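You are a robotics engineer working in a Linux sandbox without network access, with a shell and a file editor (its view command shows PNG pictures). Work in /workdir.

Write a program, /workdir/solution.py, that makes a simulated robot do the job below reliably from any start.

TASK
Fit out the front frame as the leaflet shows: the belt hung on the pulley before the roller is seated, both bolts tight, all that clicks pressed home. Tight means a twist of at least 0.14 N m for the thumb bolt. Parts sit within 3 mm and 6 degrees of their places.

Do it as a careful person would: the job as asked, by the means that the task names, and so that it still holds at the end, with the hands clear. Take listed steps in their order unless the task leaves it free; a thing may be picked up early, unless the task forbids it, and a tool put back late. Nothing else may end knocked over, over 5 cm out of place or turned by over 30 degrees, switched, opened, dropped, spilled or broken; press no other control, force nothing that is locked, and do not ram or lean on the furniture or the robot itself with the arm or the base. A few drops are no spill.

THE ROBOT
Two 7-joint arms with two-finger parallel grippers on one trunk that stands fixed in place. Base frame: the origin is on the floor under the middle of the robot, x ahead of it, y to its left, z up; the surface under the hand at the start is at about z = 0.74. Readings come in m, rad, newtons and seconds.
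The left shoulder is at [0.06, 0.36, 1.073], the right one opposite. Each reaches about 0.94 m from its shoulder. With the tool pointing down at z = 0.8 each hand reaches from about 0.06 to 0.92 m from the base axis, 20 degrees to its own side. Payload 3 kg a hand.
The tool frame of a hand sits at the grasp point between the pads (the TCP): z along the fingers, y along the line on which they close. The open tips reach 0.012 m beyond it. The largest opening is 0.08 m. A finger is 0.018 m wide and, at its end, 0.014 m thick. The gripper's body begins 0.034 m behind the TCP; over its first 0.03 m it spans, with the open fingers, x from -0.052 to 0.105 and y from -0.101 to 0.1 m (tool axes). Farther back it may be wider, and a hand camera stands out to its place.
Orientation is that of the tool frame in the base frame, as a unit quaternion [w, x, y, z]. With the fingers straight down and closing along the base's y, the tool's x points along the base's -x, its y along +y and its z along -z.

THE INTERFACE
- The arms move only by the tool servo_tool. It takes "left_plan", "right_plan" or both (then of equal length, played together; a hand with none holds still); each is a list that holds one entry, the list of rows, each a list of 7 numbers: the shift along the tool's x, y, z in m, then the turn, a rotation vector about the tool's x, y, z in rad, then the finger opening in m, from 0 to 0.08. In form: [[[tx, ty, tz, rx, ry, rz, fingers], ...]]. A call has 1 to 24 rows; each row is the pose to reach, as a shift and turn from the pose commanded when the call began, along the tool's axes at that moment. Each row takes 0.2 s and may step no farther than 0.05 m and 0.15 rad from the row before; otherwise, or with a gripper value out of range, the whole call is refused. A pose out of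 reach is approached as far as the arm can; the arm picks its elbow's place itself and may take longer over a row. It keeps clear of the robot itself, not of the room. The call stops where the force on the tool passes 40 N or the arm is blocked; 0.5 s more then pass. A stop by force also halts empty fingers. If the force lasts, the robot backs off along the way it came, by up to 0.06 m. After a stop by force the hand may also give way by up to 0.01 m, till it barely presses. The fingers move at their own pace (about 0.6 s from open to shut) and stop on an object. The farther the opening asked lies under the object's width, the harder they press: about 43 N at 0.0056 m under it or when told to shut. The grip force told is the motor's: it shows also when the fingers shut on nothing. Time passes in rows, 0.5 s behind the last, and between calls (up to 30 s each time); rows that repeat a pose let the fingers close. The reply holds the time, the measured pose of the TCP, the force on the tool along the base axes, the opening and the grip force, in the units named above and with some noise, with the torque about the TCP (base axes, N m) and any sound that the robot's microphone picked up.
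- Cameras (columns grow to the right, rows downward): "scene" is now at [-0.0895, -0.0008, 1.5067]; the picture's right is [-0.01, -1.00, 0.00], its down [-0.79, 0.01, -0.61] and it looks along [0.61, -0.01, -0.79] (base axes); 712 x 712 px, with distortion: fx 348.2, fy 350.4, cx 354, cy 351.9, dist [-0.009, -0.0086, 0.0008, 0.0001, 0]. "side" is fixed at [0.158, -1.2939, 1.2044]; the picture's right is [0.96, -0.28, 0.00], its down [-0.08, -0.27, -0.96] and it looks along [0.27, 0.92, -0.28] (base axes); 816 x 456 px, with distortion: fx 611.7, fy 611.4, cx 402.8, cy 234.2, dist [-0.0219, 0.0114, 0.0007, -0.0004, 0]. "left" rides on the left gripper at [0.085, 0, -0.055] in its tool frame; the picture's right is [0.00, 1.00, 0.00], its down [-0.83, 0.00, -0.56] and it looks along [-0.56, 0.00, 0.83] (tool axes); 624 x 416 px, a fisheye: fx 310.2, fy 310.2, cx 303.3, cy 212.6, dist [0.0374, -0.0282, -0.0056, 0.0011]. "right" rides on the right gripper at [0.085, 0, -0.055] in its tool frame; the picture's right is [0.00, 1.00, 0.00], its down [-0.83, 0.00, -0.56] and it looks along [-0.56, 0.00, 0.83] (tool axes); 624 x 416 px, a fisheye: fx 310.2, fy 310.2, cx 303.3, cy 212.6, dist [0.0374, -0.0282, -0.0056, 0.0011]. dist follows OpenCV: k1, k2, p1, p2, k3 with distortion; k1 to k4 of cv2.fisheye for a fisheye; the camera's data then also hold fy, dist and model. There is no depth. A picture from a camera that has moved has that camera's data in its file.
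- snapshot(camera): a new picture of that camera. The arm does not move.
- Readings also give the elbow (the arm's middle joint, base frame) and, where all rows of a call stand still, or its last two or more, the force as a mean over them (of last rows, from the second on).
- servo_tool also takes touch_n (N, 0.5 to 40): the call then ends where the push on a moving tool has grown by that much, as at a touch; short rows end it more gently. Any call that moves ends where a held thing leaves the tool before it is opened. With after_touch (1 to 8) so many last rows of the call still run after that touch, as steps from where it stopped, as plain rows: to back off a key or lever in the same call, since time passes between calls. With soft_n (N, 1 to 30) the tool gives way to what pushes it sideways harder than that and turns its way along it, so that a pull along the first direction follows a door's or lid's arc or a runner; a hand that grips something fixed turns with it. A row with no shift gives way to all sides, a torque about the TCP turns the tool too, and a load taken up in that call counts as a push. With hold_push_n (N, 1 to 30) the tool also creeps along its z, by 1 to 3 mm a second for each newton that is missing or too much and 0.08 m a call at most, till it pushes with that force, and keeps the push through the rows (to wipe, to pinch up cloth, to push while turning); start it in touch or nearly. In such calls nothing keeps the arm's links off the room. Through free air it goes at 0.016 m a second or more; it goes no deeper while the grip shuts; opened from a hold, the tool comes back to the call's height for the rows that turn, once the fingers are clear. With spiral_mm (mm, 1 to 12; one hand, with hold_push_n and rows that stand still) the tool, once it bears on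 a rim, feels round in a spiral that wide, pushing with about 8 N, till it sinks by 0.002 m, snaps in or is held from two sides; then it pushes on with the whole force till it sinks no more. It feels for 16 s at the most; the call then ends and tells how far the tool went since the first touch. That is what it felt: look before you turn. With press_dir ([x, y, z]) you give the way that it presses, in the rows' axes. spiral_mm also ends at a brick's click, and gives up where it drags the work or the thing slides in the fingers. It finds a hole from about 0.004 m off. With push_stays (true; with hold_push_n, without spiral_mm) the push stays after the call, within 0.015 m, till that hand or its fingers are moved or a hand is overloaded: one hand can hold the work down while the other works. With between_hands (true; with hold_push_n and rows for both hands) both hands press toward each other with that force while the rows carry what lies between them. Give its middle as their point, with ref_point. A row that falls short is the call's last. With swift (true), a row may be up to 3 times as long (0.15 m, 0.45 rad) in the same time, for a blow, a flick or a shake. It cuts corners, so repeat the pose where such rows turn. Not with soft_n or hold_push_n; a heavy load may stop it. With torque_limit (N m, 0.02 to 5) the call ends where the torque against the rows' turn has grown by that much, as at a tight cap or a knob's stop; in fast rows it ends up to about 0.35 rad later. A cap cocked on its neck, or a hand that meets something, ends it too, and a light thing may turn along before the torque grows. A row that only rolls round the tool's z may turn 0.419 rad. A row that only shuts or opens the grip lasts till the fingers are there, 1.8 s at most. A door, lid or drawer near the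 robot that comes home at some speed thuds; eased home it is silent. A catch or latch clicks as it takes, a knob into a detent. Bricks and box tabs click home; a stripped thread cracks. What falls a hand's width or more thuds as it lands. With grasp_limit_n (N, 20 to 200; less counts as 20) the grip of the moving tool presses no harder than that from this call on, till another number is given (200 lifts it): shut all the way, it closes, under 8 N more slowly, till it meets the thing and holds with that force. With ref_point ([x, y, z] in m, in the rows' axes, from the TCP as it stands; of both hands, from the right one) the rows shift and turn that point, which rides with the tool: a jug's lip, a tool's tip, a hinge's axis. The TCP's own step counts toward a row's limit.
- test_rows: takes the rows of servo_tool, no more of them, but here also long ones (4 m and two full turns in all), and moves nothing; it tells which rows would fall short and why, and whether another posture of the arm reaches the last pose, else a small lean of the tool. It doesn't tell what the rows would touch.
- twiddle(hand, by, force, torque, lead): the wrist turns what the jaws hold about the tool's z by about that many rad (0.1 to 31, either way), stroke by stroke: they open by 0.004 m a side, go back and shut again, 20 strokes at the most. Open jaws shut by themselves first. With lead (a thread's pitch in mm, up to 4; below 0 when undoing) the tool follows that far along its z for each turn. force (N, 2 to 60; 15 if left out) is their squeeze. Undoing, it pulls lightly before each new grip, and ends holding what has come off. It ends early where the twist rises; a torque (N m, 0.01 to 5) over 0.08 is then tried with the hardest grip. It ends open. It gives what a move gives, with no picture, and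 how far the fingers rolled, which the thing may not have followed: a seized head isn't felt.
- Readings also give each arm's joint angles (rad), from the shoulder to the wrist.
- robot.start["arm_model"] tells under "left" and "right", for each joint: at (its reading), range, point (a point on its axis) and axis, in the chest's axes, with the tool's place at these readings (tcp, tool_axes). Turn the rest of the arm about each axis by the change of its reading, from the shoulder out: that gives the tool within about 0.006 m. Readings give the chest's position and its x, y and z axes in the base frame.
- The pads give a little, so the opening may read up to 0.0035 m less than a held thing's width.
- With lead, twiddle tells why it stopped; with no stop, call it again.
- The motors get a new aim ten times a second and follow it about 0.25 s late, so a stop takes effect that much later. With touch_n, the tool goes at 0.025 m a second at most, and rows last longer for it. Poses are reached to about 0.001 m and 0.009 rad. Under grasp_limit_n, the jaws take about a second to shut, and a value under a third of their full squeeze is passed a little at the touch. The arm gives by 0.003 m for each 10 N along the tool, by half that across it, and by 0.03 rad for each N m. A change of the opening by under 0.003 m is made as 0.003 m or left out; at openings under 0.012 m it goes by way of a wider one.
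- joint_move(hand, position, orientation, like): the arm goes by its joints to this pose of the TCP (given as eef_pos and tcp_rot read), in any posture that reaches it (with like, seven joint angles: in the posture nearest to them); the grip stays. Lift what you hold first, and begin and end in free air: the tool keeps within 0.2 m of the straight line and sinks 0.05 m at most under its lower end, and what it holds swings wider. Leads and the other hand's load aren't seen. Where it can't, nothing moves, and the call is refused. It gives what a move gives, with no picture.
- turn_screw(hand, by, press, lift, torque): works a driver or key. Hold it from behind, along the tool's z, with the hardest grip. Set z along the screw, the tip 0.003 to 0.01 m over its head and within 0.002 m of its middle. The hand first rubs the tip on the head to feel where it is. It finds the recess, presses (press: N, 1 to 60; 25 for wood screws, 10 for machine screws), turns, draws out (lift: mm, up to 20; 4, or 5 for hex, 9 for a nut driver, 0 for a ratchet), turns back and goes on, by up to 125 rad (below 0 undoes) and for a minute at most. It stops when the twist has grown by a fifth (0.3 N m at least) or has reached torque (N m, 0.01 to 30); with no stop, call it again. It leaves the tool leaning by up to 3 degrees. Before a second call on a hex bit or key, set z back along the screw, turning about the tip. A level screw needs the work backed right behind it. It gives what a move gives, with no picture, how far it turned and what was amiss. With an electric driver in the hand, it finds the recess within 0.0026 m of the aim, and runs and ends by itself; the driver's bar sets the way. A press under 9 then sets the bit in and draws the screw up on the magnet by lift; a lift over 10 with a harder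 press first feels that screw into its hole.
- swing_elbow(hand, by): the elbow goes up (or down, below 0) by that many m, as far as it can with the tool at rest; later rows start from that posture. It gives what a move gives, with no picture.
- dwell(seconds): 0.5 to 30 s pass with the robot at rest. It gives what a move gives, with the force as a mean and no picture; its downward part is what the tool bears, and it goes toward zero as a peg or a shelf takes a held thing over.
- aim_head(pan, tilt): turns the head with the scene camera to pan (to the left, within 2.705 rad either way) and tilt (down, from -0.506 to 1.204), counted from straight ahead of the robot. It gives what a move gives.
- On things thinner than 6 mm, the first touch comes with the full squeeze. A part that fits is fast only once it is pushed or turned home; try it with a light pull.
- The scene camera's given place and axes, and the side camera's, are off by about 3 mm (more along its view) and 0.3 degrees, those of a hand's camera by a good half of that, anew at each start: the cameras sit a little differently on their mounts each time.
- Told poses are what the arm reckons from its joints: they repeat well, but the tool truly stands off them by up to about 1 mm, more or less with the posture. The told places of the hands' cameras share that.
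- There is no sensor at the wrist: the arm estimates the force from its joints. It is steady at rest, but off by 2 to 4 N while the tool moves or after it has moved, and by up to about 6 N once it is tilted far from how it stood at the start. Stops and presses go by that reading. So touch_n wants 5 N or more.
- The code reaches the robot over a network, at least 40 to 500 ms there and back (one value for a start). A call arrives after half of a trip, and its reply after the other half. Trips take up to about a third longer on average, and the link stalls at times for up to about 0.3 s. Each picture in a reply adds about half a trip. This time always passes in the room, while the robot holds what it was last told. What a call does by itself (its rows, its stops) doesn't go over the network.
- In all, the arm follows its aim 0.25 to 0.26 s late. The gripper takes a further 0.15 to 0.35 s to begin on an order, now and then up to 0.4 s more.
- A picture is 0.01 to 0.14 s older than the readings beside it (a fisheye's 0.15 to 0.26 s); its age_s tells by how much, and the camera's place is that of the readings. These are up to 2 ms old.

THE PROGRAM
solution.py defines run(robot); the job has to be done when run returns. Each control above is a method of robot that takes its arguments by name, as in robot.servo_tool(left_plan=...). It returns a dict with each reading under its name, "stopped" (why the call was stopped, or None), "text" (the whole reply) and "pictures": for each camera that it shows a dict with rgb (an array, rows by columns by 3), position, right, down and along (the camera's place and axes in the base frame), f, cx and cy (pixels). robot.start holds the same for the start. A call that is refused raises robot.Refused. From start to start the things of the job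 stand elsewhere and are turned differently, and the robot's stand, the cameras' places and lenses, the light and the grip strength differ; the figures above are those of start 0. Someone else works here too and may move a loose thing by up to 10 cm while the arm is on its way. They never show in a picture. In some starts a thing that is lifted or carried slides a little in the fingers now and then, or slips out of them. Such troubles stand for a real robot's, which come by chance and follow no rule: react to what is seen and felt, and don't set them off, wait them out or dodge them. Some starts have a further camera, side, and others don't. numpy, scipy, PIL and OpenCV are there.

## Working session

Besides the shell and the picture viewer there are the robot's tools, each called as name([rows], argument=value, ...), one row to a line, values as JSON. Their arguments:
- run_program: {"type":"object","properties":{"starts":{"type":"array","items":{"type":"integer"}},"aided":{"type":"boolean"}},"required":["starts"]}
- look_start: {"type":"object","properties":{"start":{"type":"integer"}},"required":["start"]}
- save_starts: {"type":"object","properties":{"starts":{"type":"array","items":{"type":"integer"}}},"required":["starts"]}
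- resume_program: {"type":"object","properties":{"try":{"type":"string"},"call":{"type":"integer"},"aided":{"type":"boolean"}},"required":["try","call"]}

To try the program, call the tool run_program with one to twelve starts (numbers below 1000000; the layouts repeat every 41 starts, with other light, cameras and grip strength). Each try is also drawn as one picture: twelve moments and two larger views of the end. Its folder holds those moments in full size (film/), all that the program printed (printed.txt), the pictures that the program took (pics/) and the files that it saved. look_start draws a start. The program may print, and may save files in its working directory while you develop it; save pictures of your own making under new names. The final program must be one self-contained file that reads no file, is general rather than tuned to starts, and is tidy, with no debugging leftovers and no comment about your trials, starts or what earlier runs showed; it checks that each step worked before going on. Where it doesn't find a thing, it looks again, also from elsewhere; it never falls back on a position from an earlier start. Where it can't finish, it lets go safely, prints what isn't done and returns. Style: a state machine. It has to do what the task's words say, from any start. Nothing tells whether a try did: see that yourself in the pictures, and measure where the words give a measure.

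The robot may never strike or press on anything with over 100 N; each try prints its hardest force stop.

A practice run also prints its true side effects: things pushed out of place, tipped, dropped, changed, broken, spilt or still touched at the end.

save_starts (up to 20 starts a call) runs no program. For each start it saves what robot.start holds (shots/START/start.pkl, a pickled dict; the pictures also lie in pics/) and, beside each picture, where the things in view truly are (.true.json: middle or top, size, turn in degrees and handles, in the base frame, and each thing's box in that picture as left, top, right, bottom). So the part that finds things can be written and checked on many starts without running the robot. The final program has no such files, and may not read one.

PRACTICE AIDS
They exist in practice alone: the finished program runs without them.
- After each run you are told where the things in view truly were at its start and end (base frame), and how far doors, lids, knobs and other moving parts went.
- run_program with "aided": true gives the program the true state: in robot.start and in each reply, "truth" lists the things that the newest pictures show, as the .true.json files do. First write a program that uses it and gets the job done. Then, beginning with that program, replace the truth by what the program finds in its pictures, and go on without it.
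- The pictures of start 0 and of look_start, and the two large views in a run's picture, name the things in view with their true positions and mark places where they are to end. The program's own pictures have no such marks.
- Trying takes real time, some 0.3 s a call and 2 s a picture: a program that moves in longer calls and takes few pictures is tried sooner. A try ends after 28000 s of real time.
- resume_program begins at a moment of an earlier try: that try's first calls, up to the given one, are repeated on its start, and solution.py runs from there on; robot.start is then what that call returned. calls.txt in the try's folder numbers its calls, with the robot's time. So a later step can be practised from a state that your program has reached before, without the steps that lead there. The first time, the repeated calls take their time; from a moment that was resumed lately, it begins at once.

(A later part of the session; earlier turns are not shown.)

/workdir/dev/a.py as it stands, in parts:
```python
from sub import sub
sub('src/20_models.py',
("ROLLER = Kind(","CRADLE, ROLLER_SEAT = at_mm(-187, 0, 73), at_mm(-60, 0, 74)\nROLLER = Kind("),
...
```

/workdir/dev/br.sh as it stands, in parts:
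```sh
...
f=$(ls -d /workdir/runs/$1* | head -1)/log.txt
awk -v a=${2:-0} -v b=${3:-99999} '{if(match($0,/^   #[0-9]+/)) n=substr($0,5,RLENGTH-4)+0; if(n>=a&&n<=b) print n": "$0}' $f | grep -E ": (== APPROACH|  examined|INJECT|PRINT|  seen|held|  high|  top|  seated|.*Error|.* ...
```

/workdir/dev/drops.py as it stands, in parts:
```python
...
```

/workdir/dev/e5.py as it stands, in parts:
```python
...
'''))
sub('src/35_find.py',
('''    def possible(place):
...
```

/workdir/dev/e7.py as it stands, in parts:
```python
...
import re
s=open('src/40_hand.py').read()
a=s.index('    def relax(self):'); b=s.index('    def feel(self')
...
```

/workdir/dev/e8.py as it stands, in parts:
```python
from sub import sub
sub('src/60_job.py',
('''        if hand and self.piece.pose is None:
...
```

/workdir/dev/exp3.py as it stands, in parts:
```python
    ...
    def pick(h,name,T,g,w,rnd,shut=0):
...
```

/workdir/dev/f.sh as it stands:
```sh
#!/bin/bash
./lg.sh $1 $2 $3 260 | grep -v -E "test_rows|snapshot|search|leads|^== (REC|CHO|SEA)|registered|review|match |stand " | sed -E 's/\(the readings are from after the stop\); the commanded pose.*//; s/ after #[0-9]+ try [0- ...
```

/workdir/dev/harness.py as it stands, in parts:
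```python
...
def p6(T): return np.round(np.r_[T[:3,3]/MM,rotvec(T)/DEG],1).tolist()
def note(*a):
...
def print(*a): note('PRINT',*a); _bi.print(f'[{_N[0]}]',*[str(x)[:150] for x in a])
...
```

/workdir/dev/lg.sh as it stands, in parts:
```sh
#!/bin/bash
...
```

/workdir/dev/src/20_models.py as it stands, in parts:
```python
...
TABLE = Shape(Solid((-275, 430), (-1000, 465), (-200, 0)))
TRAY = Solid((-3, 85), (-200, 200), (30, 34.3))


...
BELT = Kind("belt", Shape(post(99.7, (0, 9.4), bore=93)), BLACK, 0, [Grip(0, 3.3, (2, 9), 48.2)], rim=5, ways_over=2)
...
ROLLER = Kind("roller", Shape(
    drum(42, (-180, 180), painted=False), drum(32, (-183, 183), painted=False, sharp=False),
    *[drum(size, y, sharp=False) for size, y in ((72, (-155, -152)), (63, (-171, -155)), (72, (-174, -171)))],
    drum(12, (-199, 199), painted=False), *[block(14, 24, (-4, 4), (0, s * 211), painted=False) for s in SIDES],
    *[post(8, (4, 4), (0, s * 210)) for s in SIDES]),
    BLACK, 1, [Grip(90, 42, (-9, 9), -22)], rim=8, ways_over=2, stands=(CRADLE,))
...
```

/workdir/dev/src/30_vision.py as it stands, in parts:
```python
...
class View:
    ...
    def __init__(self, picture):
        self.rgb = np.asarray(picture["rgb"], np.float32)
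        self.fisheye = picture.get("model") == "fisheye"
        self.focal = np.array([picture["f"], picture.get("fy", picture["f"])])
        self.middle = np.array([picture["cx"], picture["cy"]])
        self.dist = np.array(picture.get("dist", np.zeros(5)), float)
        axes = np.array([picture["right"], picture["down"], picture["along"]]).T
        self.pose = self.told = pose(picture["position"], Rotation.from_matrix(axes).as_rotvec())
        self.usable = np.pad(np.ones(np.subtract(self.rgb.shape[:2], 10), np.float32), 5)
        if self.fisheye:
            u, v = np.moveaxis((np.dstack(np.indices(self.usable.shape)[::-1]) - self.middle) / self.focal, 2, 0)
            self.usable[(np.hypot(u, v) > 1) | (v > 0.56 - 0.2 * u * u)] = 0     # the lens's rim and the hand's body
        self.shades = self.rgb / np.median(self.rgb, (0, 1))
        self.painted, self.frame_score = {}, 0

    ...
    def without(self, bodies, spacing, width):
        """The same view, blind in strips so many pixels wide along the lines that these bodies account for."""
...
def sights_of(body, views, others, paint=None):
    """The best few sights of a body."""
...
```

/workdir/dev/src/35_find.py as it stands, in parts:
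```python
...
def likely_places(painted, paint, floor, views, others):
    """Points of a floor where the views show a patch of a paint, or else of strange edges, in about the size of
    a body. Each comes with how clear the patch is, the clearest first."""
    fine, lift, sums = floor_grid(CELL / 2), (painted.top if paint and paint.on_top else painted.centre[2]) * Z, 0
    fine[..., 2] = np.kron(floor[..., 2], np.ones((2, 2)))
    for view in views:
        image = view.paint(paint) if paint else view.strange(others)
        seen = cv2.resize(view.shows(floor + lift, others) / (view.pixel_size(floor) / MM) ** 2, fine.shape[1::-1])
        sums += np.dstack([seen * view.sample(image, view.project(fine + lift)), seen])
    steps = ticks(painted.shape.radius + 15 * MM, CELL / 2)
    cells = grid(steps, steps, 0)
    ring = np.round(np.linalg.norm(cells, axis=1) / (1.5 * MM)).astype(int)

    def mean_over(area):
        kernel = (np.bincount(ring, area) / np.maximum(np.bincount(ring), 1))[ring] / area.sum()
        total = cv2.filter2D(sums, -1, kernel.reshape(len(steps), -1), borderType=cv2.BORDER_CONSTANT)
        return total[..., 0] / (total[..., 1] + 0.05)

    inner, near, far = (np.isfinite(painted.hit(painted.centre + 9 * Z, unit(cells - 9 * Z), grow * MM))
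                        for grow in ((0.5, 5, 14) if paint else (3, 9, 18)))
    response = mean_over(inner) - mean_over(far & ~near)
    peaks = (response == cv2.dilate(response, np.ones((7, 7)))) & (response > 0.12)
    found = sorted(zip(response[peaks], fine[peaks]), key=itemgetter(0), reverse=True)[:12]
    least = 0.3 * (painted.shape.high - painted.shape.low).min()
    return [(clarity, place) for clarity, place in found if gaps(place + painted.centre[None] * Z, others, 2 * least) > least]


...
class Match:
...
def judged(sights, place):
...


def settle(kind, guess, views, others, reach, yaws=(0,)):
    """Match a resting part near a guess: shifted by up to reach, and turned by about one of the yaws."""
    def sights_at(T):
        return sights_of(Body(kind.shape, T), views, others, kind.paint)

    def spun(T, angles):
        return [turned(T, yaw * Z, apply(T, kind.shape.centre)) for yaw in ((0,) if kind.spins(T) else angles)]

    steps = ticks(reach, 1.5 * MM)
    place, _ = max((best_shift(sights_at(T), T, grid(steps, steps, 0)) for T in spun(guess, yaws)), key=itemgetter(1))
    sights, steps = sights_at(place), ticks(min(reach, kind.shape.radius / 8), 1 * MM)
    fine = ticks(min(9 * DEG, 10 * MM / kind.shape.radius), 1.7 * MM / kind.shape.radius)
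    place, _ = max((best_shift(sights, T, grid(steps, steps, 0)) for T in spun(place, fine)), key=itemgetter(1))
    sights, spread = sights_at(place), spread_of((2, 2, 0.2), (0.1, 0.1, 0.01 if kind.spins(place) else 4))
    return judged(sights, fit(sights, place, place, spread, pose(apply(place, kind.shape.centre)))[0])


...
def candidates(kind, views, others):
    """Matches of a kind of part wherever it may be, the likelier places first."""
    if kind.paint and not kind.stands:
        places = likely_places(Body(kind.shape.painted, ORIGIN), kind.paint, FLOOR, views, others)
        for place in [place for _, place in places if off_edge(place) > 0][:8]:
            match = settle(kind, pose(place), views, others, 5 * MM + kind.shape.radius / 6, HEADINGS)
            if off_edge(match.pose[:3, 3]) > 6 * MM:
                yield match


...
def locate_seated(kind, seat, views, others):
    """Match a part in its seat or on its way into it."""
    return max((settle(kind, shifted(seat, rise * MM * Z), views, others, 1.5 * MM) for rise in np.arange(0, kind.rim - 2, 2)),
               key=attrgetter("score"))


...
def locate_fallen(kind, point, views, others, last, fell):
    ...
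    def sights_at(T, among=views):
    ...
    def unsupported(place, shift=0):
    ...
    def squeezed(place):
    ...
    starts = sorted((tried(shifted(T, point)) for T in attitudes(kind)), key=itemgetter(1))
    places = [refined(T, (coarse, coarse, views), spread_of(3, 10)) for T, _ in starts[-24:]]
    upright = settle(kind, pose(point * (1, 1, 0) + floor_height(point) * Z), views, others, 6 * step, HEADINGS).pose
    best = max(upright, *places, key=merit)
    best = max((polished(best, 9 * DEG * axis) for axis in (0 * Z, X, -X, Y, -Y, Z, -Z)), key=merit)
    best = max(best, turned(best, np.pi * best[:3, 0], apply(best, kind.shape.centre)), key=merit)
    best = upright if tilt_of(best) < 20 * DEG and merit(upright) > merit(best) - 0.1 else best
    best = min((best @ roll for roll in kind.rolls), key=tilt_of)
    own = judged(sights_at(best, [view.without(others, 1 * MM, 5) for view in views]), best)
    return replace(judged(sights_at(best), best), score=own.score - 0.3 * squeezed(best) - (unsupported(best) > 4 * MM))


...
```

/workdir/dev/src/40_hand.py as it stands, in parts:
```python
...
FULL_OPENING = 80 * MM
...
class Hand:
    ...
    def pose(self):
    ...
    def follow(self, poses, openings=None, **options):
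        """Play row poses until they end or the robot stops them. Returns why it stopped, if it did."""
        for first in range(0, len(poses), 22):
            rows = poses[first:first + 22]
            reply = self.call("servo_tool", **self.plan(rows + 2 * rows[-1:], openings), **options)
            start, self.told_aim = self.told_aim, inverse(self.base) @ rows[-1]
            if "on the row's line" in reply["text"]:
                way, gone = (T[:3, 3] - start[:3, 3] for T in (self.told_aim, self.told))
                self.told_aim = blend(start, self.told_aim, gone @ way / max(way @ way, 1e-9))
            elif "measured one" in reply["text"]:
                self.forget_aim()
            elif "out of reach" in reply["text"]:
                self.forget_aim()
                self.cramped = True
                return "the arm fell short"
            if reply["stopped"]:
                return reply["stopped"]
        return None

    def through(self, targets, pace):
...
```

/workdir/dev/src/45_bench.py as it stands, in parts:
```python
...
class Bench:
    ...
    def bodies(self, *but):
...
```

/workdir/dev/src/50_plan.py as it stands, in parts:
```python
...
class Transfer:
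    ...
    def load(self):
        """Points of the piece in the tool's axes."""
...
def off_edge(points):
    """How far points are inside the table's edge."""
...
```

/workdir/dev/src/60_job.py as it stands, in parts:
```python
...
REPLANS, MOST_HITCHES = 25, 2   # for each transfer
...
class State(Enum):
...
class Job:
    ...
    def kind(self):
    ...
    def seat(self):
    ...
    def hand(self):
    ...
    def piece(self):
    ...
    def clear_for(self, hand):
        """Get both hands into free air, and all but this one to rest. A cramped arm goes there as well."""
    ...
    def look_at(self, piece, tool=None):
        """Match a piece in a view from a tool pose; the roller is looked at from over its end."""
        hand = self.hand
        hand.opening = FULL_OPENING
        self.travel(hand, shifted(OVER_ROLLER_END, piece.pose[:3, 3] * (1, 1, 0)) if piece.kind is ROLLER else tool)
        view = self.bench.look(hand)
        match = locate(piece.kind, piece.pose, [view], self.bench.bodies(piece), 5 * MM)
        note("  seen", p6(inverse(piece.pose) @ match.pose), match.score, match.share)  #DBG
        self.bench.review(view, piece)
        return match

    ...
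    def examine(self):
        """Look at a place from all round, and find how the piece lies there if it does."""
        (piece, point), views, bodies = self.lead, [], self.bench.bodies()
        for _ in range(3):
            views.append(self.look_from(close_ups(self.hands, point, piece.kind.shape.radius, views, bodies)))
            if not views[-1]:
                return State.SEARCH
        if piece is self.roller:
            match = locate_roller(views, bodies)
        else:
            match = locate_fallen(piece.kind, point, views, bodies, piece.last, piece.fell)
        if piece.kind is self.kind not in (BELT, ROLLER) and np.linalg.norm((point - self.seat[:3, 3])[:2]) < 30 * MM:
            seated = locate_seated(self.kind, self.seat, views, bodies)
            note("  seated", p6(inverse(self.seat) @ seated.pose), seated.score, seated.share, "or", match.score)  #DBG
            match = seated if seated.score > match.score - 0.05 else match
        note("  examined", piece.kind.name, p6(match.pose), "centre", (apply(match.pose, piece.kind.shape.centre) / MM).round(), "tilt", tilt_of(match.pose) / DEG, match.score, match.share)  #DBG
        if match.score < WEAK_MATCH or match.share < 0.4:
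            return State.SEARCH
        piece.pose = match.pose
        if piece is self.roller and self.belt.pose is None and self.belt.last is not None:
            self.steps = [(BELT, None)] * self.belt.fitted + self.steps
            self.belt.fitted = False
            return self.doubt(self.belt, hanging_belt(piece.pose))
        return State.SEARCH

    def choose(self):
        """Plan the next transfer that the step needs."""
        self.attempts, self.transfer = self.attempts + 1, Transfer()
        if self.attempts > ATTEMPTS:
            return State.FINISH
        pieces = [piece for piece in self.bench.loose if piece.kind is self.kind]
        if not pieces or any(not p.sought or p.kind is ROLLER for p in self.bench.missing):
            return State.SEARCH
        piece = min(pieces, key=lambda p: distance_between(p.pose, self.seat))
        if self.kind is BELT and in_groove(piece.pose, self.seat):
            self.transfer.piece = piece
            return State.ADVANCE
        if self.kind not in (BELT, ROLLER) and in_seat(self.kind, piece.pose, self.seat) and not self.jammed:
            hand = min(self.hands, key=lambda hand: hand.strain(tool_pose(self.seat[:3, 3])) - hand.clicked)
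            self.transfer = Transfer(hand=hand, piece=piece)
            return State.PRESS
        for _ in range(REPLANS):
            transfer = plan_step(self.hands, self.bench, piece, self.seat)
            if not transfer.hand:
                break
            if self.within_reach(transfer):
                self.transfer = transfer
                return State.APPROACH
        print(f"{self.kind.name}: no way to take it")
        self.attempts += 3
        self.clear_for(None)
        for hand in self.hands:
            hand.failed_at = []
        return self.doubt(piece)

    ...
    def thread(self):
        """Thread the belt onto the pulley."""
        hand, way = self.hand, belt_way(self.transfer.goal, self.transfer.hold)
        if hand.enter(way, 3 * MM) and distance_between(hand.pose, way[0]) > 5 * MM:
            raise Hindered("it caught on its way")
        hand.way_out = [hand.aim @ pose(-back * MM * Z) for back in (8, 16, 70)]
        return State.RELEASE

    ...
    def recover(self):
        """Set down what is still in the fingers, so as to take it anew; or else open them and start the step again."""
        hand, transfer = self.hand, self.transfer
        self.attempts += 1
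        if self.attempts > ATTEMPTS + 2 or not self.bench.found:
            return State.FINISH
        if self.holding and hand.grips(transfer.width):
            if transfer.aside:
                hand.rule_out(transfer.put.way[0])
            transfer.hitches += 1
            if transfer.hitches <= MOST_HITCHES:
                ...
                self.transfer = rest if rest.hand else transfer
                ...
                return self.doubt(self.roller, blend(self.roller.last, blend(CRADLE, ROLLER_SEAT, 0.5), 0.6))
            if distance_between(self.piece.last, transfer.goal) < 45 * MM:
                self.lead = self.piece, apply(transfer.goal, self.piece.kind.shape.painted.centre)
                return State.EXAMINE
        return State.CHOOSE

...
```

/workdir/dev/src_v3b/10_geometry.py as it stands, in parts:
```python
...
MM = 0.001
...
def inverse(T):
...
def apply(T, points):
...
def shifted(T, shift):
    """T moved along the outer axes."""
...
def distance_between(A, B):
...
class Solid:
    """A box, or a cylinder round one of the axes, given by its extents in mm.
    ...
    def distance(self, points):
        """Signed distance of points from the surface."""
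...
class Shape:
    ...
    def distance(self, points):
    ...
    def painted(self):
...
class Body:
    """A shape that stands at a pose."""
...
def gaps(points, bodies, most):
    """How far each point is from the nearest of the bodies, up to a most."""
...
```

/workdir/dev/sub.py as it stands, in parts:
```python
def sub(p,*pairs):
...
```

View /tmp/a.png

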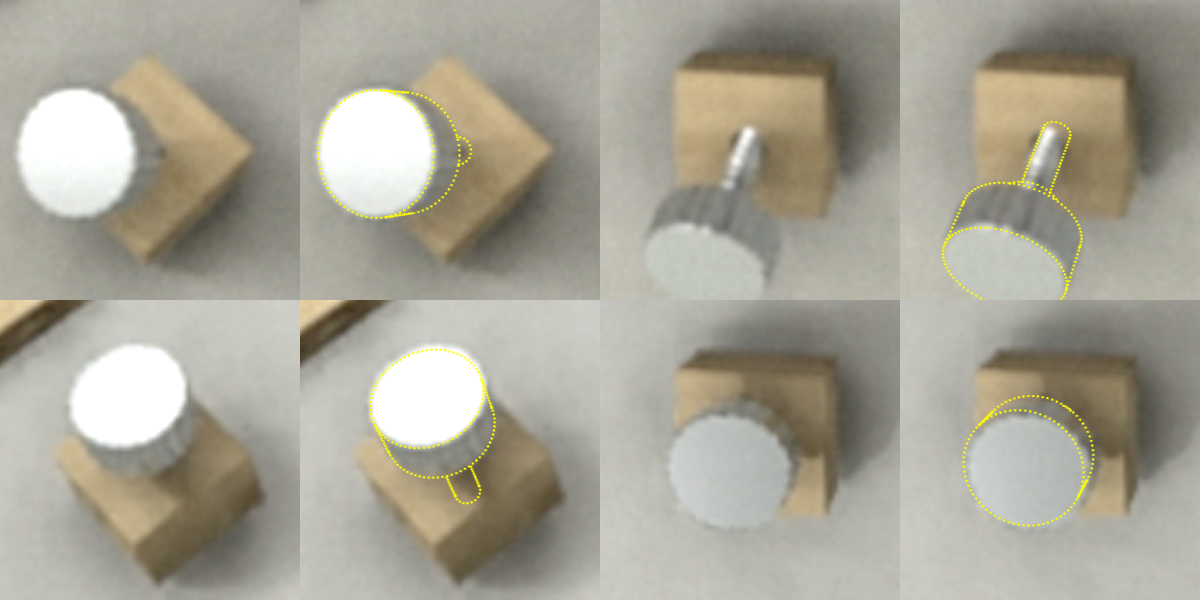

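```bash
cd /workdir/dev; cat t23.py; cat drop.py; ls ../runs/*/drops.pkl; cat harness.py | head -120
```

```text
from drops import *
import t28
def rep(tag,kind,views,B,point,last):
    t=time.time(); L=likely_points(kind,views,B); t=time.time()-t; p=Piece(kind,last=last); out=''
    for pa in (None,kind.paint)[:1+bool(kind.paint)]:
        M=sorted([(s*(.5+.5*Hunt.odds(p,q)),q) for s,c,q in L if c is pa],key=itemgetter(0),reverse=True); U=[]
        for s,q in M:
            if all(np.linalg.norm(q-o)>.02 for _,o in U): U.append((s,q))
        hit=[(i,s,q) for i,(s,q) in enumerate(U) if np.linalg.norm(q-point)<.022]; miss=[(s,q) for s,q in U if np.linalg.norm(q-point)>.035]
        out+=(' | paint' if pa else ' edge')+(' #%d %.2f off %.0f'%(*hit[0][:2],np.linalg.norm(hit[0][2]-point)/MM) if hit else ' none')+(' false %.2f %s'%(miss[0][0],(miss[0][1]/MM).round().astype(int).tolist()) if miss else '')
    print(tag,kind.name.split()[-1],(point/MM).round().astype(int).tolist(),len(views),out,flush=True)
def one(c):
    if c is None:
        job,p,V=t28.load()
        for n in 2,3,6: rep('020',WHEEL,V[:n],job.bench.bodies(),np.array([-.148,-.402,.014]),p.last)
        return
    run,kind,ns,ms,point,last=c; job,views=load_case(run,ns); rep(f'{run[9:]}#{ms[0]}',kind,views,job.bench.bodies(),point,last)
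from multiprocessing import Pool
Pool(2).map(one,[None,*cases(['019_start3','019_start18'])],1)
_carry0=Job.carry; _RNG=[None]; _DROPPED=set()
def _carry(job):
    if _RNG[0] is None: _RNG[0]=np.random.default_rng(int(job.readings['clock']*1000))
    rng=_RNG[0]; h,piece=job.hand,job.piece; kind=piece.kind
    if id(piece) not in _DROPPED and not job.transfer.aside and (kind.name.split()[-1] in DROP if isinstance(DROP,str) else kind is not ROLLER and rng.random()<DROP):
        _DROPPED.add(id(piece)); h.back_out(); bodies=job.bench.bodies()
        rows=h.through(route(h,h.aim,job.transfer.put.way[-1],bodies,[job.transfer.load]),CARRY)
        h.follow(rows[:1+int(len(rows)*rng.random()**1.5)]); T=h.aim
        for k in range(20*(kind is not ROLLER)):
            U=T@pose(turn=np.r_[rng.uniform(-10,10),rng.uniform(-35,35),0]*DEG*(.5 if kind in(MODULE,WHEEL,BELT) else 1))
            while room([U],h.width+.012,bodies,[job.transfer.load])<8*MM or arm_room(h,U,bodies)<0: U=shifted(U,.01*Z)
            if h.strain(U)<.9 and U[2,2]<-.6: h.move(U,pace=SLOW); break
        note('INJECTED DROP',kind.name,p6(job.held.pose)); h.set_fingers(h.width+.012)
        raise Hindered('dropped on purpose')
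    _DROPPED.add(id(piece))
    return _carry0(job)
Job.carry=_carry
../runs/019_start18/drops.pkl
../runs/019_start3/drops.pkl
# ---- development harness (never part of the final file)
import time as _time, pickle as _pickle, base64 as _b64, zlib as _zlib, traceback as _tb, builtins as _bi
_LOG=None; _N=[0]; _JOB=[None]; RESUME=globals().get('RESUME'); SKIP=globals().get('SKIP',()); STOP=globals().get('STOP')
def p6(T): return np.round(np.r_[T[:3,3]/MM,rotvec(T)/DEG],1).tolist()
def note(*a):
    if _LOG: _LOG.write(' '.join(f'{x:.2f}' if isinstance(x,(float,np.floating)) else str(x) for x in a)+'\n'); _LOG.flush()
def print(*a): note('PRINT',*a); _bi.print(f'[{_N[0]}]',*[str(x)[:150] for x in a])
_KNOWN=('clock','left_','right_','chest','head pan','left joints','right joints','stops so far','truth')
class _Robot:
    def __init__(s,r): s.r=r; s.start=r.start; s.Refused=r.Refused
    def __getattr__(s,n):
        def f(**k):
            try: r=getattr(s.r,n)(**k)
            except s.r.Refused as e: note('   REFUSED',n,e); raise
            _N[0]+=1; job=_JOB[0]
            side='left' if 'left_plan' in k else 'right' if 'right_plan' in k else k.get('hand',k.get('camera'))
            h=[h for h in job.hands if h.name==side]; line=f'   #{_N[0]} {n} {side} '+' '.join(f'{a}={len(v[0]) if "plan" in a else v}' for a,v in k.items() if a not in('camera','hand','press_dir','position','like','orientation')).replace(f'{side}_plan=','rows=')
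            if h and side+'_eef_pos' in r and n!='test_rows':
                line+=f' t={r["clock"]:.0f} p={np.round(apply(h[0].base,r[side+"_eef_pos"])/MM,1).tolist()} F={np.round(r[side+"_wrist_force"]).astype(int).tolist()} w={r[side+"_width"]/MM:.1f} g={r[side+"_finger_force"]:.0f}'
            extra=[l for l in r['text'].split('\n') if l and not l.startswith(_KNOWN)] if n!='snapshot' else []
            extra=' | '.join(extra).replace('the force on the tool changed by as much as was asked','TOUCH').replace("; the commanded pose now lies on the row's line, as far along as the tool got",'')
            note(line,extra[:400])
            if n=='snapshot' and r.get('truth') and job.steps and _CUR[0] not in('SEARCH','ORIENT'):
                for t in r['truth']:
                    if t['name'].split()[-1] in (job.kind.name.split()[-1],)+(('belt','roller') if job.kind in (BELT,ROLLER) else ()):
                        note('      TRUE',t['name'],np.round((np.array(t['centre'])-_ORG[0])/MM,1).tolist(),'yaw',t['yaw'],'tilt',t['tilt'],t['foot_top_z'])
            return r
        return f
_ORG=[np.array([.5,-.015,.74])]
_CONST={id(v):k for k,v in list(globals().items()) if isinstance(v,(Kind,Shape,Paint))}
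_CLS={c.__name__:c for c in list(globals().values()) if isinstance(c,type) and c.__module__==Job.__module__ and not issubclass(c,Enum)}
def _dump(o,memo):
    if id(o) in _CONST: return ('const',_CONST[id(o)])
    if isinstance(o,_Robot): return ('robot',)
    if isinstance(o,State): return ('state',o.name)
    if o is _JOB[0].readings: return ('readings',)
    if type(o).__name__ in _CLS:
        if id(o) in memo: return ('ref',id(o))
        memo.add(id(o)); d=dict(vars(o))
        if isinstance(o,View): d={k:v for k,v in d.items() if k not in('rgb','shades','painted','grain')}
        return ('obj',id(o),type(o).__name__,{k:_dump(v,memo) for k,v in d.items()})
    if isinstance(o,(list,tuple)): return ('seq',isinstance(o,tuple),[_dump(v,memo) for v in o])
    return ('raw',o)
def _load(d,memo,robot,rd):
    t=d[0]
    if t=='const': return globals()[d[1]]
    if t=='robot': return robot
    if t=='state': return State[d[1]]
    if t=='readings': return rd
    if t=='ref': return memo[d[1]]
    if t=='seq': return (tuple if d[1] else list)(_load(v,memo,robot,rd) for v in d[2])
    if t=='obj':
        o=memo[d[1]]=Job(robot) if d[2]=='Job' else Bench() if d[2]=='Bench' else object.__new__(_CLS[d[2]])
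        for k,v in d[3].items():
            if k not in('boxes','top','foot'): o.__dict__[k]=_load(v,memo,robot,rd)
        if d[2]=='Hand': o.__dict__.setdefault('cramped',False)
        if d[2]=='Bench': o.belt,o.roller=([p for p in o.pieces if p.kind is k][0] for k in (BELT,ROLLER))
        if d[2]=='Job':
            o.belt,o.roller=o.bench.belt,o.bench.roller; ks=[k for k,_ in o.steps]
            if ROLLER in ks and ks[ks.index(ROLLER)+1] is not BELT: o.steps.insert(ks.index(ROLLER)+1,(BELT,None))
        return o
    return d[1]
_STATES={}; _LOOKS={}; _look0=Bench.look
def _look(self,hand,held=()):
    v=_look0(self,hand,held); job=_JOB[0]
    _LOOKS[_N[0]]=_zlib.compress(_pickle.dumps((v.pose,hand.name,{k:x for k,x in job.readings.items() if k not in('pictures','text')},_dump(job,set()),_CUR[0],_ORG[0])))
    d=p6(v.dbg[1])
    if max(map(abs,d[:3]))>2 or v.frame_score<.5: note('  registered',d,'score',v.frame_score,'points',v.dbg[3])
    return v
Bench.look=_look; _CUR=[None]
class _Stop(BaseException): pass
class _Skip(BaseException): pass
def _save(): _pickle.dump(_LOOKS,open('looks.pkl','wb')); _pickle.dump(_STATES,open('states.pkl','wb'))
def mark(job,state):
    if _N[0]>globals().get('CAP',1100): raise _Stop
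    if state is State.CHOOSE: _save()
    if state is State.FINISH and len(job.steps)>1 and job.hands and globals().get('GO_ON'): raise _Skip
    if state is State.CHOOSE:
        while job.steps and job.steps[0][0].name.split()[-1] in SKIP: job.steps=job.steps[1:]
        if not job.steps or job.steps[0][0].name.split()[-1]==STOP: raise _Stop
    tf=job.transfer; _CUR[0]=state.name
    note(f'== {state.name} {job.kind.name if job.steps else ""} after #{_N[0]} try {job.attempts} cpu {_time.process_time():.0f} wall {_time.time()-_T0[0]:.0f}',
         *(('|',tf.hand.name,'cost',float(tf.cost),'piece',p6(tf.piece.pose),'hold',p6(tf.hold@DOWN),'open',tf.pick.opening/MM,'way',len(tf.pick.way),'aside' if tf.aside else '') if state is State.APPROACH else ()))
    _STATES.setdefault(_N[0],_zlib.compress(_pickle.dumps((state.name,_dump(job,set()),_ORG[0]))))
_T0=[0]
def run(robot):
    global _LOG
    _LOG=open('log.txt','w'); _T0[0]=_time.time(); robot=_Robot(robot); state=State.ORIENT
    if RESUME:
        n,blob=min(RESUME,key=lambda e:abs(e[0]-robot.start['clock']))[1:]
        name,d,_ORG[0]=_pickle.loads(_zlib.decompress(_b64.b64decode(blob))); _N[0]=n; state=State[name]
        job=_load(d,{},robot,dict(robot.start))
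    else:
        job=Job(robot)
        for t in robot.start.get('truth') or ():
            if 'roller' in t['name']: _ORG[0]=np.array([t['centre'][0]+.187,t['centre'][1],.74])
    _JOB[0]=job
    if 'MOST_LOOKS' in globals(): Hunt.MOST_LOOKS=MOST_LOOKS
    try:
        if 'experiment' in globals(): experiment(job,state)
        else:
            while True:
                try: job.run(state); break
                except _Skip:
                    print('SKIPPED',job.kind.name); h=job.hand
                    if job.holding: h.set_fingers(h.width+8*MM); job.holding=False
                    job.hunt=None
                    for p in job.bench.missing:
                        if p.kind is job.kind: p.fitted=True
                    job.steps,job.attempts,state=job.steps[1:],0,State.CHOOSE
    except _Stop: print('stopped as set')
    except Exception: note(_tb.format_exc()); _bi.print(_tb.format_exc()[-700:])
    _save(); _bi.print('calls',_N[0],'clock',job.readings['clock'],'wall',round(_time.time()-_T0[0]),'cpu',round(_time.process_time()))
```

```bash
cd /workdir/dev; OMP_NUM_THREADS=1 timeout 500 python t23.py 2>&1 | cut -c1-170 | grep -E "bolt|wheel|module|grommet|hood"; cat > t41.py <<'E'
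import pickle,numpy as np
D=pickle.load(open('/tmp/t38.pkl','rb'))
for k in sorted({d[1] for d in D}):
    T=[d for d in D if d[1]==k and d[2]]; F=[d for d in D if d[1]==k and not d[2] and not d[3]]
    print(k,len(T),len(F))
    for i,n in ((4,'score'),(6,'pres'),(7,'edges')):
        print('   ',n,'true low',np.sort([d[i] for d in T])[:5].round(2),'false high',[(round(d[i],2),round(d[5],2)) for d in sorted(F,key=lambda d:-d[i])[:5]])
E
python t41.py | sed 's/np.float64//g; s/np.float32//g'
```

```text
020 wheel [-148, -402, 14] 2  edge #0 0.22 off 4 false 0.20 [-82, -115, 15] | paint #1 0.30 off 5 false 0.26 [35, -238, 15]
3#242 wheel [-172, 397, 24] 2  edge #0 0.19 off 15 false 0.09 [-235, 344, 15] | paint #0 0.40 off 15 false 0.27 [-55, 365, 25]
020 wheel [-148, -402, 14] 3  edge #0 0.25 off 6 false 0.19 [-52, 86, 15] | paint #3 0.25 off 16 false 0.32 [-28, -187, 15]
3#269 wheel [-171, 394, 25] 2  edge none false 0.22 [-22, -409, 15] | paint none false 0.38 [-22, -403, 15]
3#294 hood [-19, -288, 12] 2  edge none false 0.11 [-211, -148, 18] | paint #0 0.37 off 19 false 0.28 [-10, -403, 18]
020 wheel [-148, -402, 14] 6  edge #0 0.25 off 4 false 0.20 [-52, 86, 15] | paint none false 0.31 [-52, 296, 15]
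3#320 hood [-81, 263, 18] 2  edge none false 0.12 [-196, -187, 18] | paint #0 0.45 off 15 false 0.23 [-268, 257, 14]
3#404 bolt [197, 380, 14] 2  edge #3 0.16 off 15 false 0.23 [-58, 206, 82]
3#378 bolt [98, -178, 104] 3  edge none false 0.21 [182, -199, 12]
18#206 grommet [-259, 323, 9] 2  edge #0 0.35 off 10 false 0.19 [-268, 416, 14] | paint #0 0.46 off 5
18#262 wheel [-34, 370, 18] 2  edge #0 0.21 off 5 false 0.19 [107, 374, 15] | paint none false 0.21 [-31, 311, 43]
18#291 wheel [-38, 375, 18] 2  edge none false 0.22 [-196, -136, 15] | paint none false 0.36 [-1, -367, 15]
18#317 hood [-136, -307, 16] 2  edge none false 0.12 [-196, -151, 18] | paint #1 0.26 off 11 false 0.27 [-266, -211, 18]
18#345 hood [-23, 289, 12] 2  edge none false 0.17 [104, 368, 18] | paint #0 0.55 off 9 false 0.26 [-136, -265, 18]
18#445 bolt [-10, 398, 14] 2  edge #0 0.40 off 8 false 0.37 [110, 371, 12]
18#418 bolt [-46, -319, 12] 3  edge #0 0.38 off 4 false 0.26 [-55, -208, 82]
  File "/workdir/dev/t23.py", line 19, in <module>
belt 21 15
    score true low [1.71 1.72 1.73 1.74 1.75] false high [((0.76), (0.32)), ((0.73), (0.4)), ((0.71), (0.65)), ((0.71), (0.44)), ((0.71), (0.48))]
    pres true low [1.72 1.73 1.73 1.75 1.75] false high [((0.51), (0.32)), ((0.49), (0.6)), ((0.46), (0.59)), ((0.42), (0.65)), ((0.41), (0.44))]
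    edges true low [2.31 2.33 2.33 2.33 2.33] false high [((0.56), (0.65)), ((0.54), (0.65)), ((0.54), (0.62)), ((0.46), (0.48)), ((0.44), (0.51))]
bumper 42 15
    score true low [1.45 1.46 1.46 1.48 1.48] false high [((1.1), (0.87)), ((0.99), (0.14)), ((0.82), (0.39)), ((0.82), (0.51)), ((0.8), (0.32))]
    pres true low [1.45 1.45 1.45 1.47 1.48] false high [((1.16), (0.32)), ((1.0), (0.14)), ((0.97), (0.39)), ((0.85), (0.51)), ((0.8), (0.26))]
    edges true low [1.35 1.46 1.47 1.47 1.47] false high [((1.36), (0.32)), ((0.76), (0.39)), ((0.66), (0.15)), ((0.56), (0.26)), ((0.55), (0.14))]
cord grommet 17 4
    score true low [1.17 1.18 1.28 1.29 1.32] false high [((0.75), (1.0)), ((0.66), (0.57)), ((0.61), (0.62)), ((0.6), (1.0))]
    pres true low [1.16 1.23 1.26 1.29 1.33] false high [((0.72), (1.0)), ((0.63), (0.62)), ((0.62), (0.57)), ((0.56), (1.0))]
    edges true low [1.3  1.36 1.42 1.42 1.43] false high [((0.34), (0.62)), ((0.33), (0.57)), ((0.32), (1.0)), ((0.22), (1.0))]
hood 42 31
    score true low [1.12 1.23 1.26 1.3  1.41] false high [((1.33), (0.56)), ((1.3), (0.6)), ((1.11), (0.17)), ((1.07), (0.13)), ((1.05), (0.84))]
    pres true low [1.19 1.24 1.28 1.29 1.37] false high [((1.39), (0.6)), ((1.22), (0.56)), ((1.05), (0.84)), ((1.01), (0.59)), ((0.99), (0.62))]
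    edges true low [1.53 1.72 1.77 1.79 1.84] false high [((1.44), (0.56)), ((1.37), (0.6)), ((1.31), (0.51)), ((0.98), (0.56)), ((0.98), (0.55))]
power module 21 10
    score true low [1.01 1.07 1.18 1.18 1.2 ] false high [((0.75), (0.4)), ((0.75), (0.4)), ((0.75), (0.34)), ((0.67), (0.35)), ((0.66), (0.33))]
    pres true low [1.09 1.1  1.2  1.21 1.21] false high [((0.86), (0.33)), ((0.76), (0.35)), ((0.66), (0.34)), ((0.65), (0.36)), ((0.62), (0.35))]
    edges true low [1.35 1.36 1.44 1.46 1.46] false high [((0.91), (0.41)), ((0.82), (0.33)), ((0.8), (0.4)), ((0.79), (0.4)), ((0.65), (0.34))]
```

```bash
cd /workdir/dev; python - <<'E'
import pickle,numpy as np
D=pickle.load(open('/tmp/t38.pkl','rb'))
for d in D:
    if (not d[2] and not d[3] and max(d[4],d[6],d[7])>.9) or (d[1]=='hood' and ('37' in d[0] or d[2] and d[4]<1.35)): print(d[0],d[1],int(d[2]),np.round(d[4:8],2),np.round(d[8]))
E
cat t38.py
```

```text
029_start15 hood 0 [0.9  0.6  0.94 0.88] [113. -11.]
029_start15 bumper 0 [0.99 0.14 1.   0.55] [ 102. -105.]
029_start17 bumper 0 [0.8  0.32 1.16 1.36] [ 106. -109.]
029_start19 bumper 0 [ 1.1   0.87  0.23 -0.76] [45. 32.]
029_start20 hood 0 [0.94 0.61 0.92 0.76] [ 112. -164.]
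029_start20 power module 0 [0.64 0.41 0.61 0.91] [-213. -134.]
029_start27 hood 0 [1.3  0.6  1.39 1.37] [ 112. -163.]
029_start27 hood 0 [1.05 0.84 1.05 0.84] [132.  83.]
029_start32 hood 1 [1.23 1.   1.24 1.53] [-36. 282.]
031_start21 hood 1 [1.26 1.   1.28 2.02] [-29. 281.]
032_start23 hood 0 [0.87 0.64 0.96 0.88] [ 140. -145.]
032_start24 hood 0 [1.07 0.13 0.   0.  ] [  89. -172.]
032_start26 hood 0 [0.97 0.56 0.99 0.98] [112.  78.]
032_start28 hood 0 [0.92 0.51 0.93 1.31] [114.  89.]
035_start29 hood 1 [1.3  1.   1.29 1.79] [-53. 282.]
035_start31 hood 0 [1.11 0.17 0.   0.  ] [ 90. 166.]
035_start33 hood 0 [0.86 0.59 1.01 0.63] [109. -77.]
035_start35 hood 0 [0.91 0.62 0.99 0.85] [ 111. -171.]
035_start36 hood 0 [1.33 0.56 1.22 1.44] [113.  78.]
035_start36 hood 0 [0.89 0.55 0.84 0.98] [110.  16.]
035_start36 bumper 0 [0.82 0.39 0.97 0.76] [ 106. -107.]
035_start37 hood 1 [1.78 1.   1.68 2.08] [ -70. -322.]
035_start37 hood 1 [1.12 1.   1.19 1.72] [-27. 295.]
035_start37 hood 0 [0.8  0.57 0.82 0.35] [109. -36.]
from drops import *
from multiprocessing import Pool
def one(run):
    out=[]; s=int(run.split('start')[1]); ns=[]
    for n,st in look_list(run):
        if st!='SEARCH': break
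        ns.append(n)
    jv=[moment(run,n) for n in ns]; job=jv[0][0]; views=[v for _,v in jv]; oth=job.bench.fixtures+[Body(ROLLER.shape,CRADLE)]+[Body(k.shape,T) for k in (WHEEL,BOLT) for T in k.stands]
    bare=[v.without(oth,1*MM,5) for v in views]; done=job_at(run,ns[-1]+1)
    for kind in HOOD,BUMPER,GROMMET,MODULE,BELT:
        for m in candidates(kind,views,oth):
            if m.score<.6 or not fits(kind,m.pose,oth): continue
            e=truth_err(s,kind,m.pose); b=Body(kind.shape,m.pose)
            other=any(p.kind is not kind and p.pose is not None and distance_between(p.pose,m.pose)<.03 for p in done.bench.pieces)
            out.append((run,kind.name,bool(np.hypot(*e[:2])<5),other,m.score,m.share,judged(sights_of(b,bare,oth,kind.paint),m.pose).score,judged(sights_of(b,bare,oth),m.pose).score,p6(m.pose)[:2]))
    return out
runs=sorted(os.path.basename(d) for p in ('029','031','032','035') for d in glob.glob(f'/workdir/runs/{p}*'))
with Pool(2) as p: R=sum(p.map(one,runs,1),[])
pickle.dump(R,open('/tmp/t38.pkl','wb'))
```

```bash
cd /workdir/dev; cat t36.py; OMP_NUM_THREADS=1 python t36.py 029 031 032 035 2>&1 | cut -c1-230
```

```text
from drops import *
for run in sorted(os.path.basename(d) for p in sys.argv[1:] for d in glob.glob(f'/workdir/runs/{p}*')):
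    for l in open(rundir(run)+'/log.txt'):
        if l.startswith('== THREAD'):
            n=int(l.split('#')[1].split()[0]); L=looks(run); m=max(k for k in L if k<n)
            a,b=(pickle.loads(zlib.decompress(L[k]))[2] for k in (m,n)); job=job_at(run,n); T=job.transfer.pick.way[0]
            if b['right_eef_pos'][0]<.4: print(run[:3],run[9:],'pick',(T[:2,3]/MM).round(),'z',T[:2,2],'x',T[:2,0],np.array(a['right_joint angles']).round(1),'->',np.array(b['right_joint angles'])[4:].round(1))
T=job.transfer.put.way[0]; print('put z',T[:3,2],'x',T[:3,0])
029 15 pick [-200. -429.] z [-0.68  0.18] x [-0.68  0.18] [-1.9 -1.1  1.8  2.6  0.8  1.6 -0.8] -> [ 1.5  1.2 -3. ]
029 17 pick [-182. -417.] z [-0.68  0.18] x [-0.68  0.18] [-0.6  0.2  0.3  2.6 -0.1  1.1  0.1] -> [ 1.3  0.8 -2.9]
029 19 pick [-191. -417.] z [-0.68  0.18] x [-0.68  0.18] [-0.2  0.2 -0.1  2.6  0.   1.1 -0. ] -> [ 1.3  0.8 -3. ]
029 20 pick [-186. -452.] z [-0.68  0.18] x [-0.68  0.18] [-2.  -1.2  1.8  2.5  0.8  1.6 -0.9] -> [ 1.5  1.2 -3. ]
031 21 pick [-195. -417.] z [-0.68  0.18] x [-0.68  0.18] [-1.   0.2  0.7  2.6 -0.2  1.1  0.1] -> [ 0.8  0.4 -2.7]
032 22 pick [-176. -399.] z [-0.61  0.35] x [-0.61  0.35] [-1.2  0.3  0.8  2.6 -0.   1.1  0.3] -> [-0.5  0.3 -1.8]
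032 23 pick [-171. -422.] z [-0.68  0.18] x [-0.68  0.18] [-2.1 -0.7  1.9  2.5  0.6  1.4 -0.6] -> [ 1.4  0.9 -3. ]
032 24 pick [-204. -405.] z [-0.68  0.18] x [-0.68  0.18] [-0.3  0.1  0.1  2.7 -0.   1.1  0. ] -> [ 1.3  0.8 -3. ]
032 25 pick [-164. -449.] z [-0.71  0.  ] x [-0.71 -0.  ] [ 0.9  0.5 -1.1  2.5  0.3  1.2 -0.5] -> [ 1.3  0.9 -3. ]
032 26 pick [-187. -424.] z [-0.68  0.18] x [-0.68  0.18] [-1.9 -1.1  1.8  2.5  0.8  1.5 -0.8] -> [ 1.5  1.1 -3. ]
032 28 pick [-201. -438.] z [-0.68  0.18] x [-0.68  0.18] [-1.4  0.3  1.   2.6 -0.3  1.2  0.2] -> [ 1.3  0.8 -3. ]
035 29 pick [-202. -417.] z [-0.68  0.18] x [-0.68  0.18] [-1.3  0.3  0.9  2.6 -0.2  1.1  0.2] -> [-0.6  0.3 -1.7]
035 30 pick [-182. -456.] z [-0.68  0.18] x [-0.68  0.18] [-2.3 -0.5  2.   2.5  0.4  1.2 -0.5] -> [ 1.3  0.9 -3. ]
035 31 pick [-178. -406.] z [-0.68  0.18] x [-0.68  0.18] [-0.   0.2 -0.2  2.6  0.1  1.1 -0. ] -> [ 1.3  0.8 -3. ]
035 35 pick [-191. -425.] z [-0.68  0.18] x [-0.68  0.18] [-0.3  0.2  0.   2.6 -0.   1.1 -0. ] -> [ 1.3  0.8 -2.9]
035 36 pick [-177. -432.] z [-0.68  0.18] x [-0.68  0.18] [-1.3  0.4  0.9  2.6 -0.3  1.2  0.2] -> [-1.3  0.7 -1.3]
035 37 pick [-174. -455.] z [-0.61  0.35] x [-0.61  0.35] [ 0.3  0.3 -0.7  2.5  0.2  1.2 -0.1] -> [ 1.3  0.8 -3. ]
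put z [ 0.07  0.71 -0.7 ] x [ 0.07 -0.71 -0.7 ]
```

```bash
cd /workdir/dev; grep -n "== THREAD" ../runs/035_start29/log.txt ../runs/035_start36/log.txt | cut -c1-100; n=$(grep -m1 "== THREAD" ../runs/035_start29/log.txt | sed -E 's/.*#([0-9]+).*/\1/'); ./f.sh 035_start29 $n $((n+8)) 330;  grep -h -o "blocked[^|]*" ../runs/03*/log.txt | cut -c1-200 | sort | uniq -c
```

```text
../runs/035_start29/log.txt:696:== THREAD belt after #367 try 2 cpu 212 wall 1259
../runs/035_start36/log.txt:592:== THREAD belt after #320 try 2 cpu 192 wall 1075
TRUE drive roller [-187,0,73] yaw -90 tilt 1
TRUE ribbed belt [-192,-252,77] yaw 11 tilt 89
held 1.07 [0.1,-0.1,0.4] 1.60 [2.9,-4,-0.1] 1.60 [2.9,-4,-0.1]
== THREAD belt 
#368 right r24 tn8 p=[-142.5,-200.4,82.4] F=[0,0,-1] w=2.4 g=38 
#369 right r24 tn8 p=[-129.4,-171.3,79.3] F=[-2,0,0] w=2.4 g=38 
#370 right r3 tn8 p=[-128.2,-170.5,78.8] F=[-1,0,0] w=2.4 g=38 
== RELEASE belt 
#371 right r6 p=[-128.3,-170.5,78.9] F=[-2,0,0] w=8.9 g=0 
#372 right r13 p=[-132.5,-188.8,96.7] F=[-1,1,-1] w=8.9 g=1  7: the arm was blocked (hand on something outside); the commanded pose is now the measured one
PRINT belt,release:  7: the arm was blocked (hand on something outside); the commanded pose is now the measured one
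== EXAMINE belt 
#374 right r16 p=[-125.2,-192.4,97.4] F=[10,-6,3] w=47.8 g=0  1: the arm was blocked (hand on something outside); the commanded pose is now the measured one
PRINT belt,examine:  1: the arm was blocked (hand on something outside); the commanded pose is now the measured one
#375 right r6 p=[-131.6,-188.4,96.4] F=[0,0,-1] w=19.7 g=0 
== EXAMINE belt 

     20 blocked (arm near the robot's body); the commanded pose is now the measured one
      4 blocked (hand on something outside); the commanded pose is now the measured one
```

```bash
cd /workdir/dev; cp -r src src_v3c; cat > e1.py <<'E'
from sub import sub
sub('src/20_models.py',
("TRAY = Solid((-3, 85), (-200, 200), (30, 34.3))\n", "TRAY, UNDER_FRAME = Solid((-3, 85), (-200, 200), (30, 34.3)), Solid((-3, 114.5), (-200, 200), (-9, 30))\n"))
sub('src/35_find.py',
('''    return [(clarity, place) for clarity, place in found if gaps(place + painted.centre[None] * Z, others, 2 * least) > least]
''','''    return [(clarity, place) for clarity, place in found if gaps(place + painted.centre[None] * Z, others, 2 * least) > least]
'''),
('''def settle(kind''','''def presence(kind, place, views, others, paint=None):
    """How well the views agree with a part apart from the lines of other bodies. What would lie under the frame
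    counts against it, since the shade there passes for many things."""
    body = Body(kind.shape, place)
    bare = [sight.view.without(others, 1 * MM, 5) for sight in sights_of(body, views, others)]
    covered = (UNDER_FRAME.distance(apply(place, kind.shape.skin)) < 0).mean()
    return judged(sights_of(body, bare, others, paint), place).score - 0.8 * covered


def settle(kind'''),
('''            if off_edge(match.pose[:3, 3]) > 6 * MM:
                yield match
''','''            if off_edge(match.pose[:3, 3]) > 6 * MM and match.score > 0.7:
                yield replace(match, score=np.mean([presence(kind, match.pose, views, others, cue) for cue in (kind.paint, None)]))
'''),
('''    own = judged(sights_at(best, [view.without(others, 1 * MM, 5) for view in views]), best)
    return replace(judged(sights_at(best), best), score=own.score - 0.3 * squeezed(best) - (unsupported(best) > 4 * MM))
''','''    score = presence(kind, best, views, others, kind.colour) - 0.3 * squeezed(best) - (unsupported(best) > 4 * MM)
    return replace(judged(sights_at(best), best), score=score)
'''),
('''    """Match a part in its seat or on its way into it."""''','''    """Match a part in its seat or stand, or on its way into it."""'''))
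sub('src/40_hand.py',
('''            if reply["stopped"]:
                return reply["stopped"]
''','''            if reply["stopped"]:
                self.cramped |= "blocked" in reply["stopped"]
                return reply["stopped"]
'''))
sub('src/60_job.py',
('''        hand = self.hand
        hand.opening = FULL_OPENING
''','''        hand = self.hand
        self.clear_for(hand)
        hand.opening = FULL_OPENING
'''),
('''        if piece.kind is self.kind not in (BELT, ROLLER) and np.linalg.norm((point - self.seat[:3, 3])[:2]) < 30 * MM:
            seated = locate_seated(self.kind, self.seat, views, bodies)
            note("  seated", p6(inverse(self.seat) @ seated.pose), seated.score, seated.share, "or", match.score)  #DBG
            match = seated if seated.score > match.score - 0.05 else match
''','''        for seat in [*piece.kind.stands, *[self.seat] * (piece.kind is self.kind)]:
            if piece.kind not in (BELT, ROLLER) and level_distance(pose(point), seat) < 30 * MM:
                seated = locate_seated(piece.kind, seat, views, bodies)
                note("  seated", p6(inverse(seat) @ seated.pose), seated.score, seated.share, "or", match.score)  #DBG
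                match = seated if seated.score > match.score - 0.05 else match
'''),
('''        for _ in range(REPLANS):
            transfer = plan_step''','''        for hand in self.hands if self.kind is BELT else ():    # so near the trunk, only the easy posture leaves the wrist room
            hand.cramped |= distance_between(hand.aim, hand.rest) > 30 * MM
        for _ in range(REPLANS):
            transfer = plan_step'''),
('''        hand.way_out = [hand.aim @ pose(-back * MM * Z) for back in (8, 16, 70)]
''','''        hand.way_out = [shifted(hand.aim @ pose(-back * MM * Z), ahead * MM * X) for back, ahead in ((8, 0), (16, 0), (70, 25))]
'''),
('''            if distance_between(self.piece.last, transfer.goal) < 45 * MM:
                self.lead = self.piece, apply(transfer.goal, self.piece.kind.shape.painted.centre)
                return State.EXAMINE
''','''            for end in transfer.goal, transfer.pick.way[0] @ inverse(transfer.hold):
                if level_distance(self.piece.last, end) < 40 * MM:
                    self.lead = self.piece, apply(end, self.piece.kind.shape.painted.centre)
                    return State.EXAMINE
'''))
E
python e1.py; grep -n "def distance_between" -B2 -A8 src/10_geometry.py; grep -n "def distance" -A14 src/10_geometry.py | sed -n 12,50p
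```

```text
69-
70-
71:def distance_between(A, B):
72-    return np.linalg.norm(A[:3, 3] - B[:3, 3])
73-
74-
75-def tilt_of(T):
76-    return np.arccos(np.clip(T[2, 2], -1, 1))
77-
78-
79-def blend(A, B, share):
82-    return A @ pose(step[:3, 3] * share, rotvec(step) * share)
83-
84-
85-def unit(v):
--
127:    def distance(self, points):
128-        """Signed distance of points from the surface."""
129-        q = np.abs(points - self.centre).T
130-        if self.axis is None:
131-            d = q - self.half[:, None]
132-        else:
133-            off_axis = np.hypot(*q[self.across])
134-            radial = np.maximum(off_axis - self.radius, (self.bore or -1) - off_axis)
135-            d = np.array([radial, q[self.axis] - self.half[self.axis]])
136-        return np.sqrt((np.maximum(d, 0) ** 2).sum(0)) + np.minimum(d.max(0), 0)
137-
138-    def hit(self, eye, rays, grow):
139-        """How far each ray runs before it enters the solid, infinite where it misses."""
140-        start, half = eye - self.centre, np.maximum(self.half + grow, 0)
141-        near, far = 0, np.inf
--
229:    def distance(self, points):
230-        return np.min([s.distance(points) for s in self.massive], 0)
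231-
232-    def hit(self, eye, rays, grow=0.0):
233-        rays = np.where(np.abs(rays) < 1e-9, 1e-9, rays)
234-        return np.min([s.hit(eye, rays, grow) for s in self.massive], 0)
235-
236-    @cached_property
237-    def painted(self):
238-        return Shape(*[s for s in self.massive if s.painted])
239-
240-    @cached_property
241-    def skin(self):
242-        return np.concatenate([s.skin(max(3 * MM, self.radius / 22)) for s in self.massive])
243-
```

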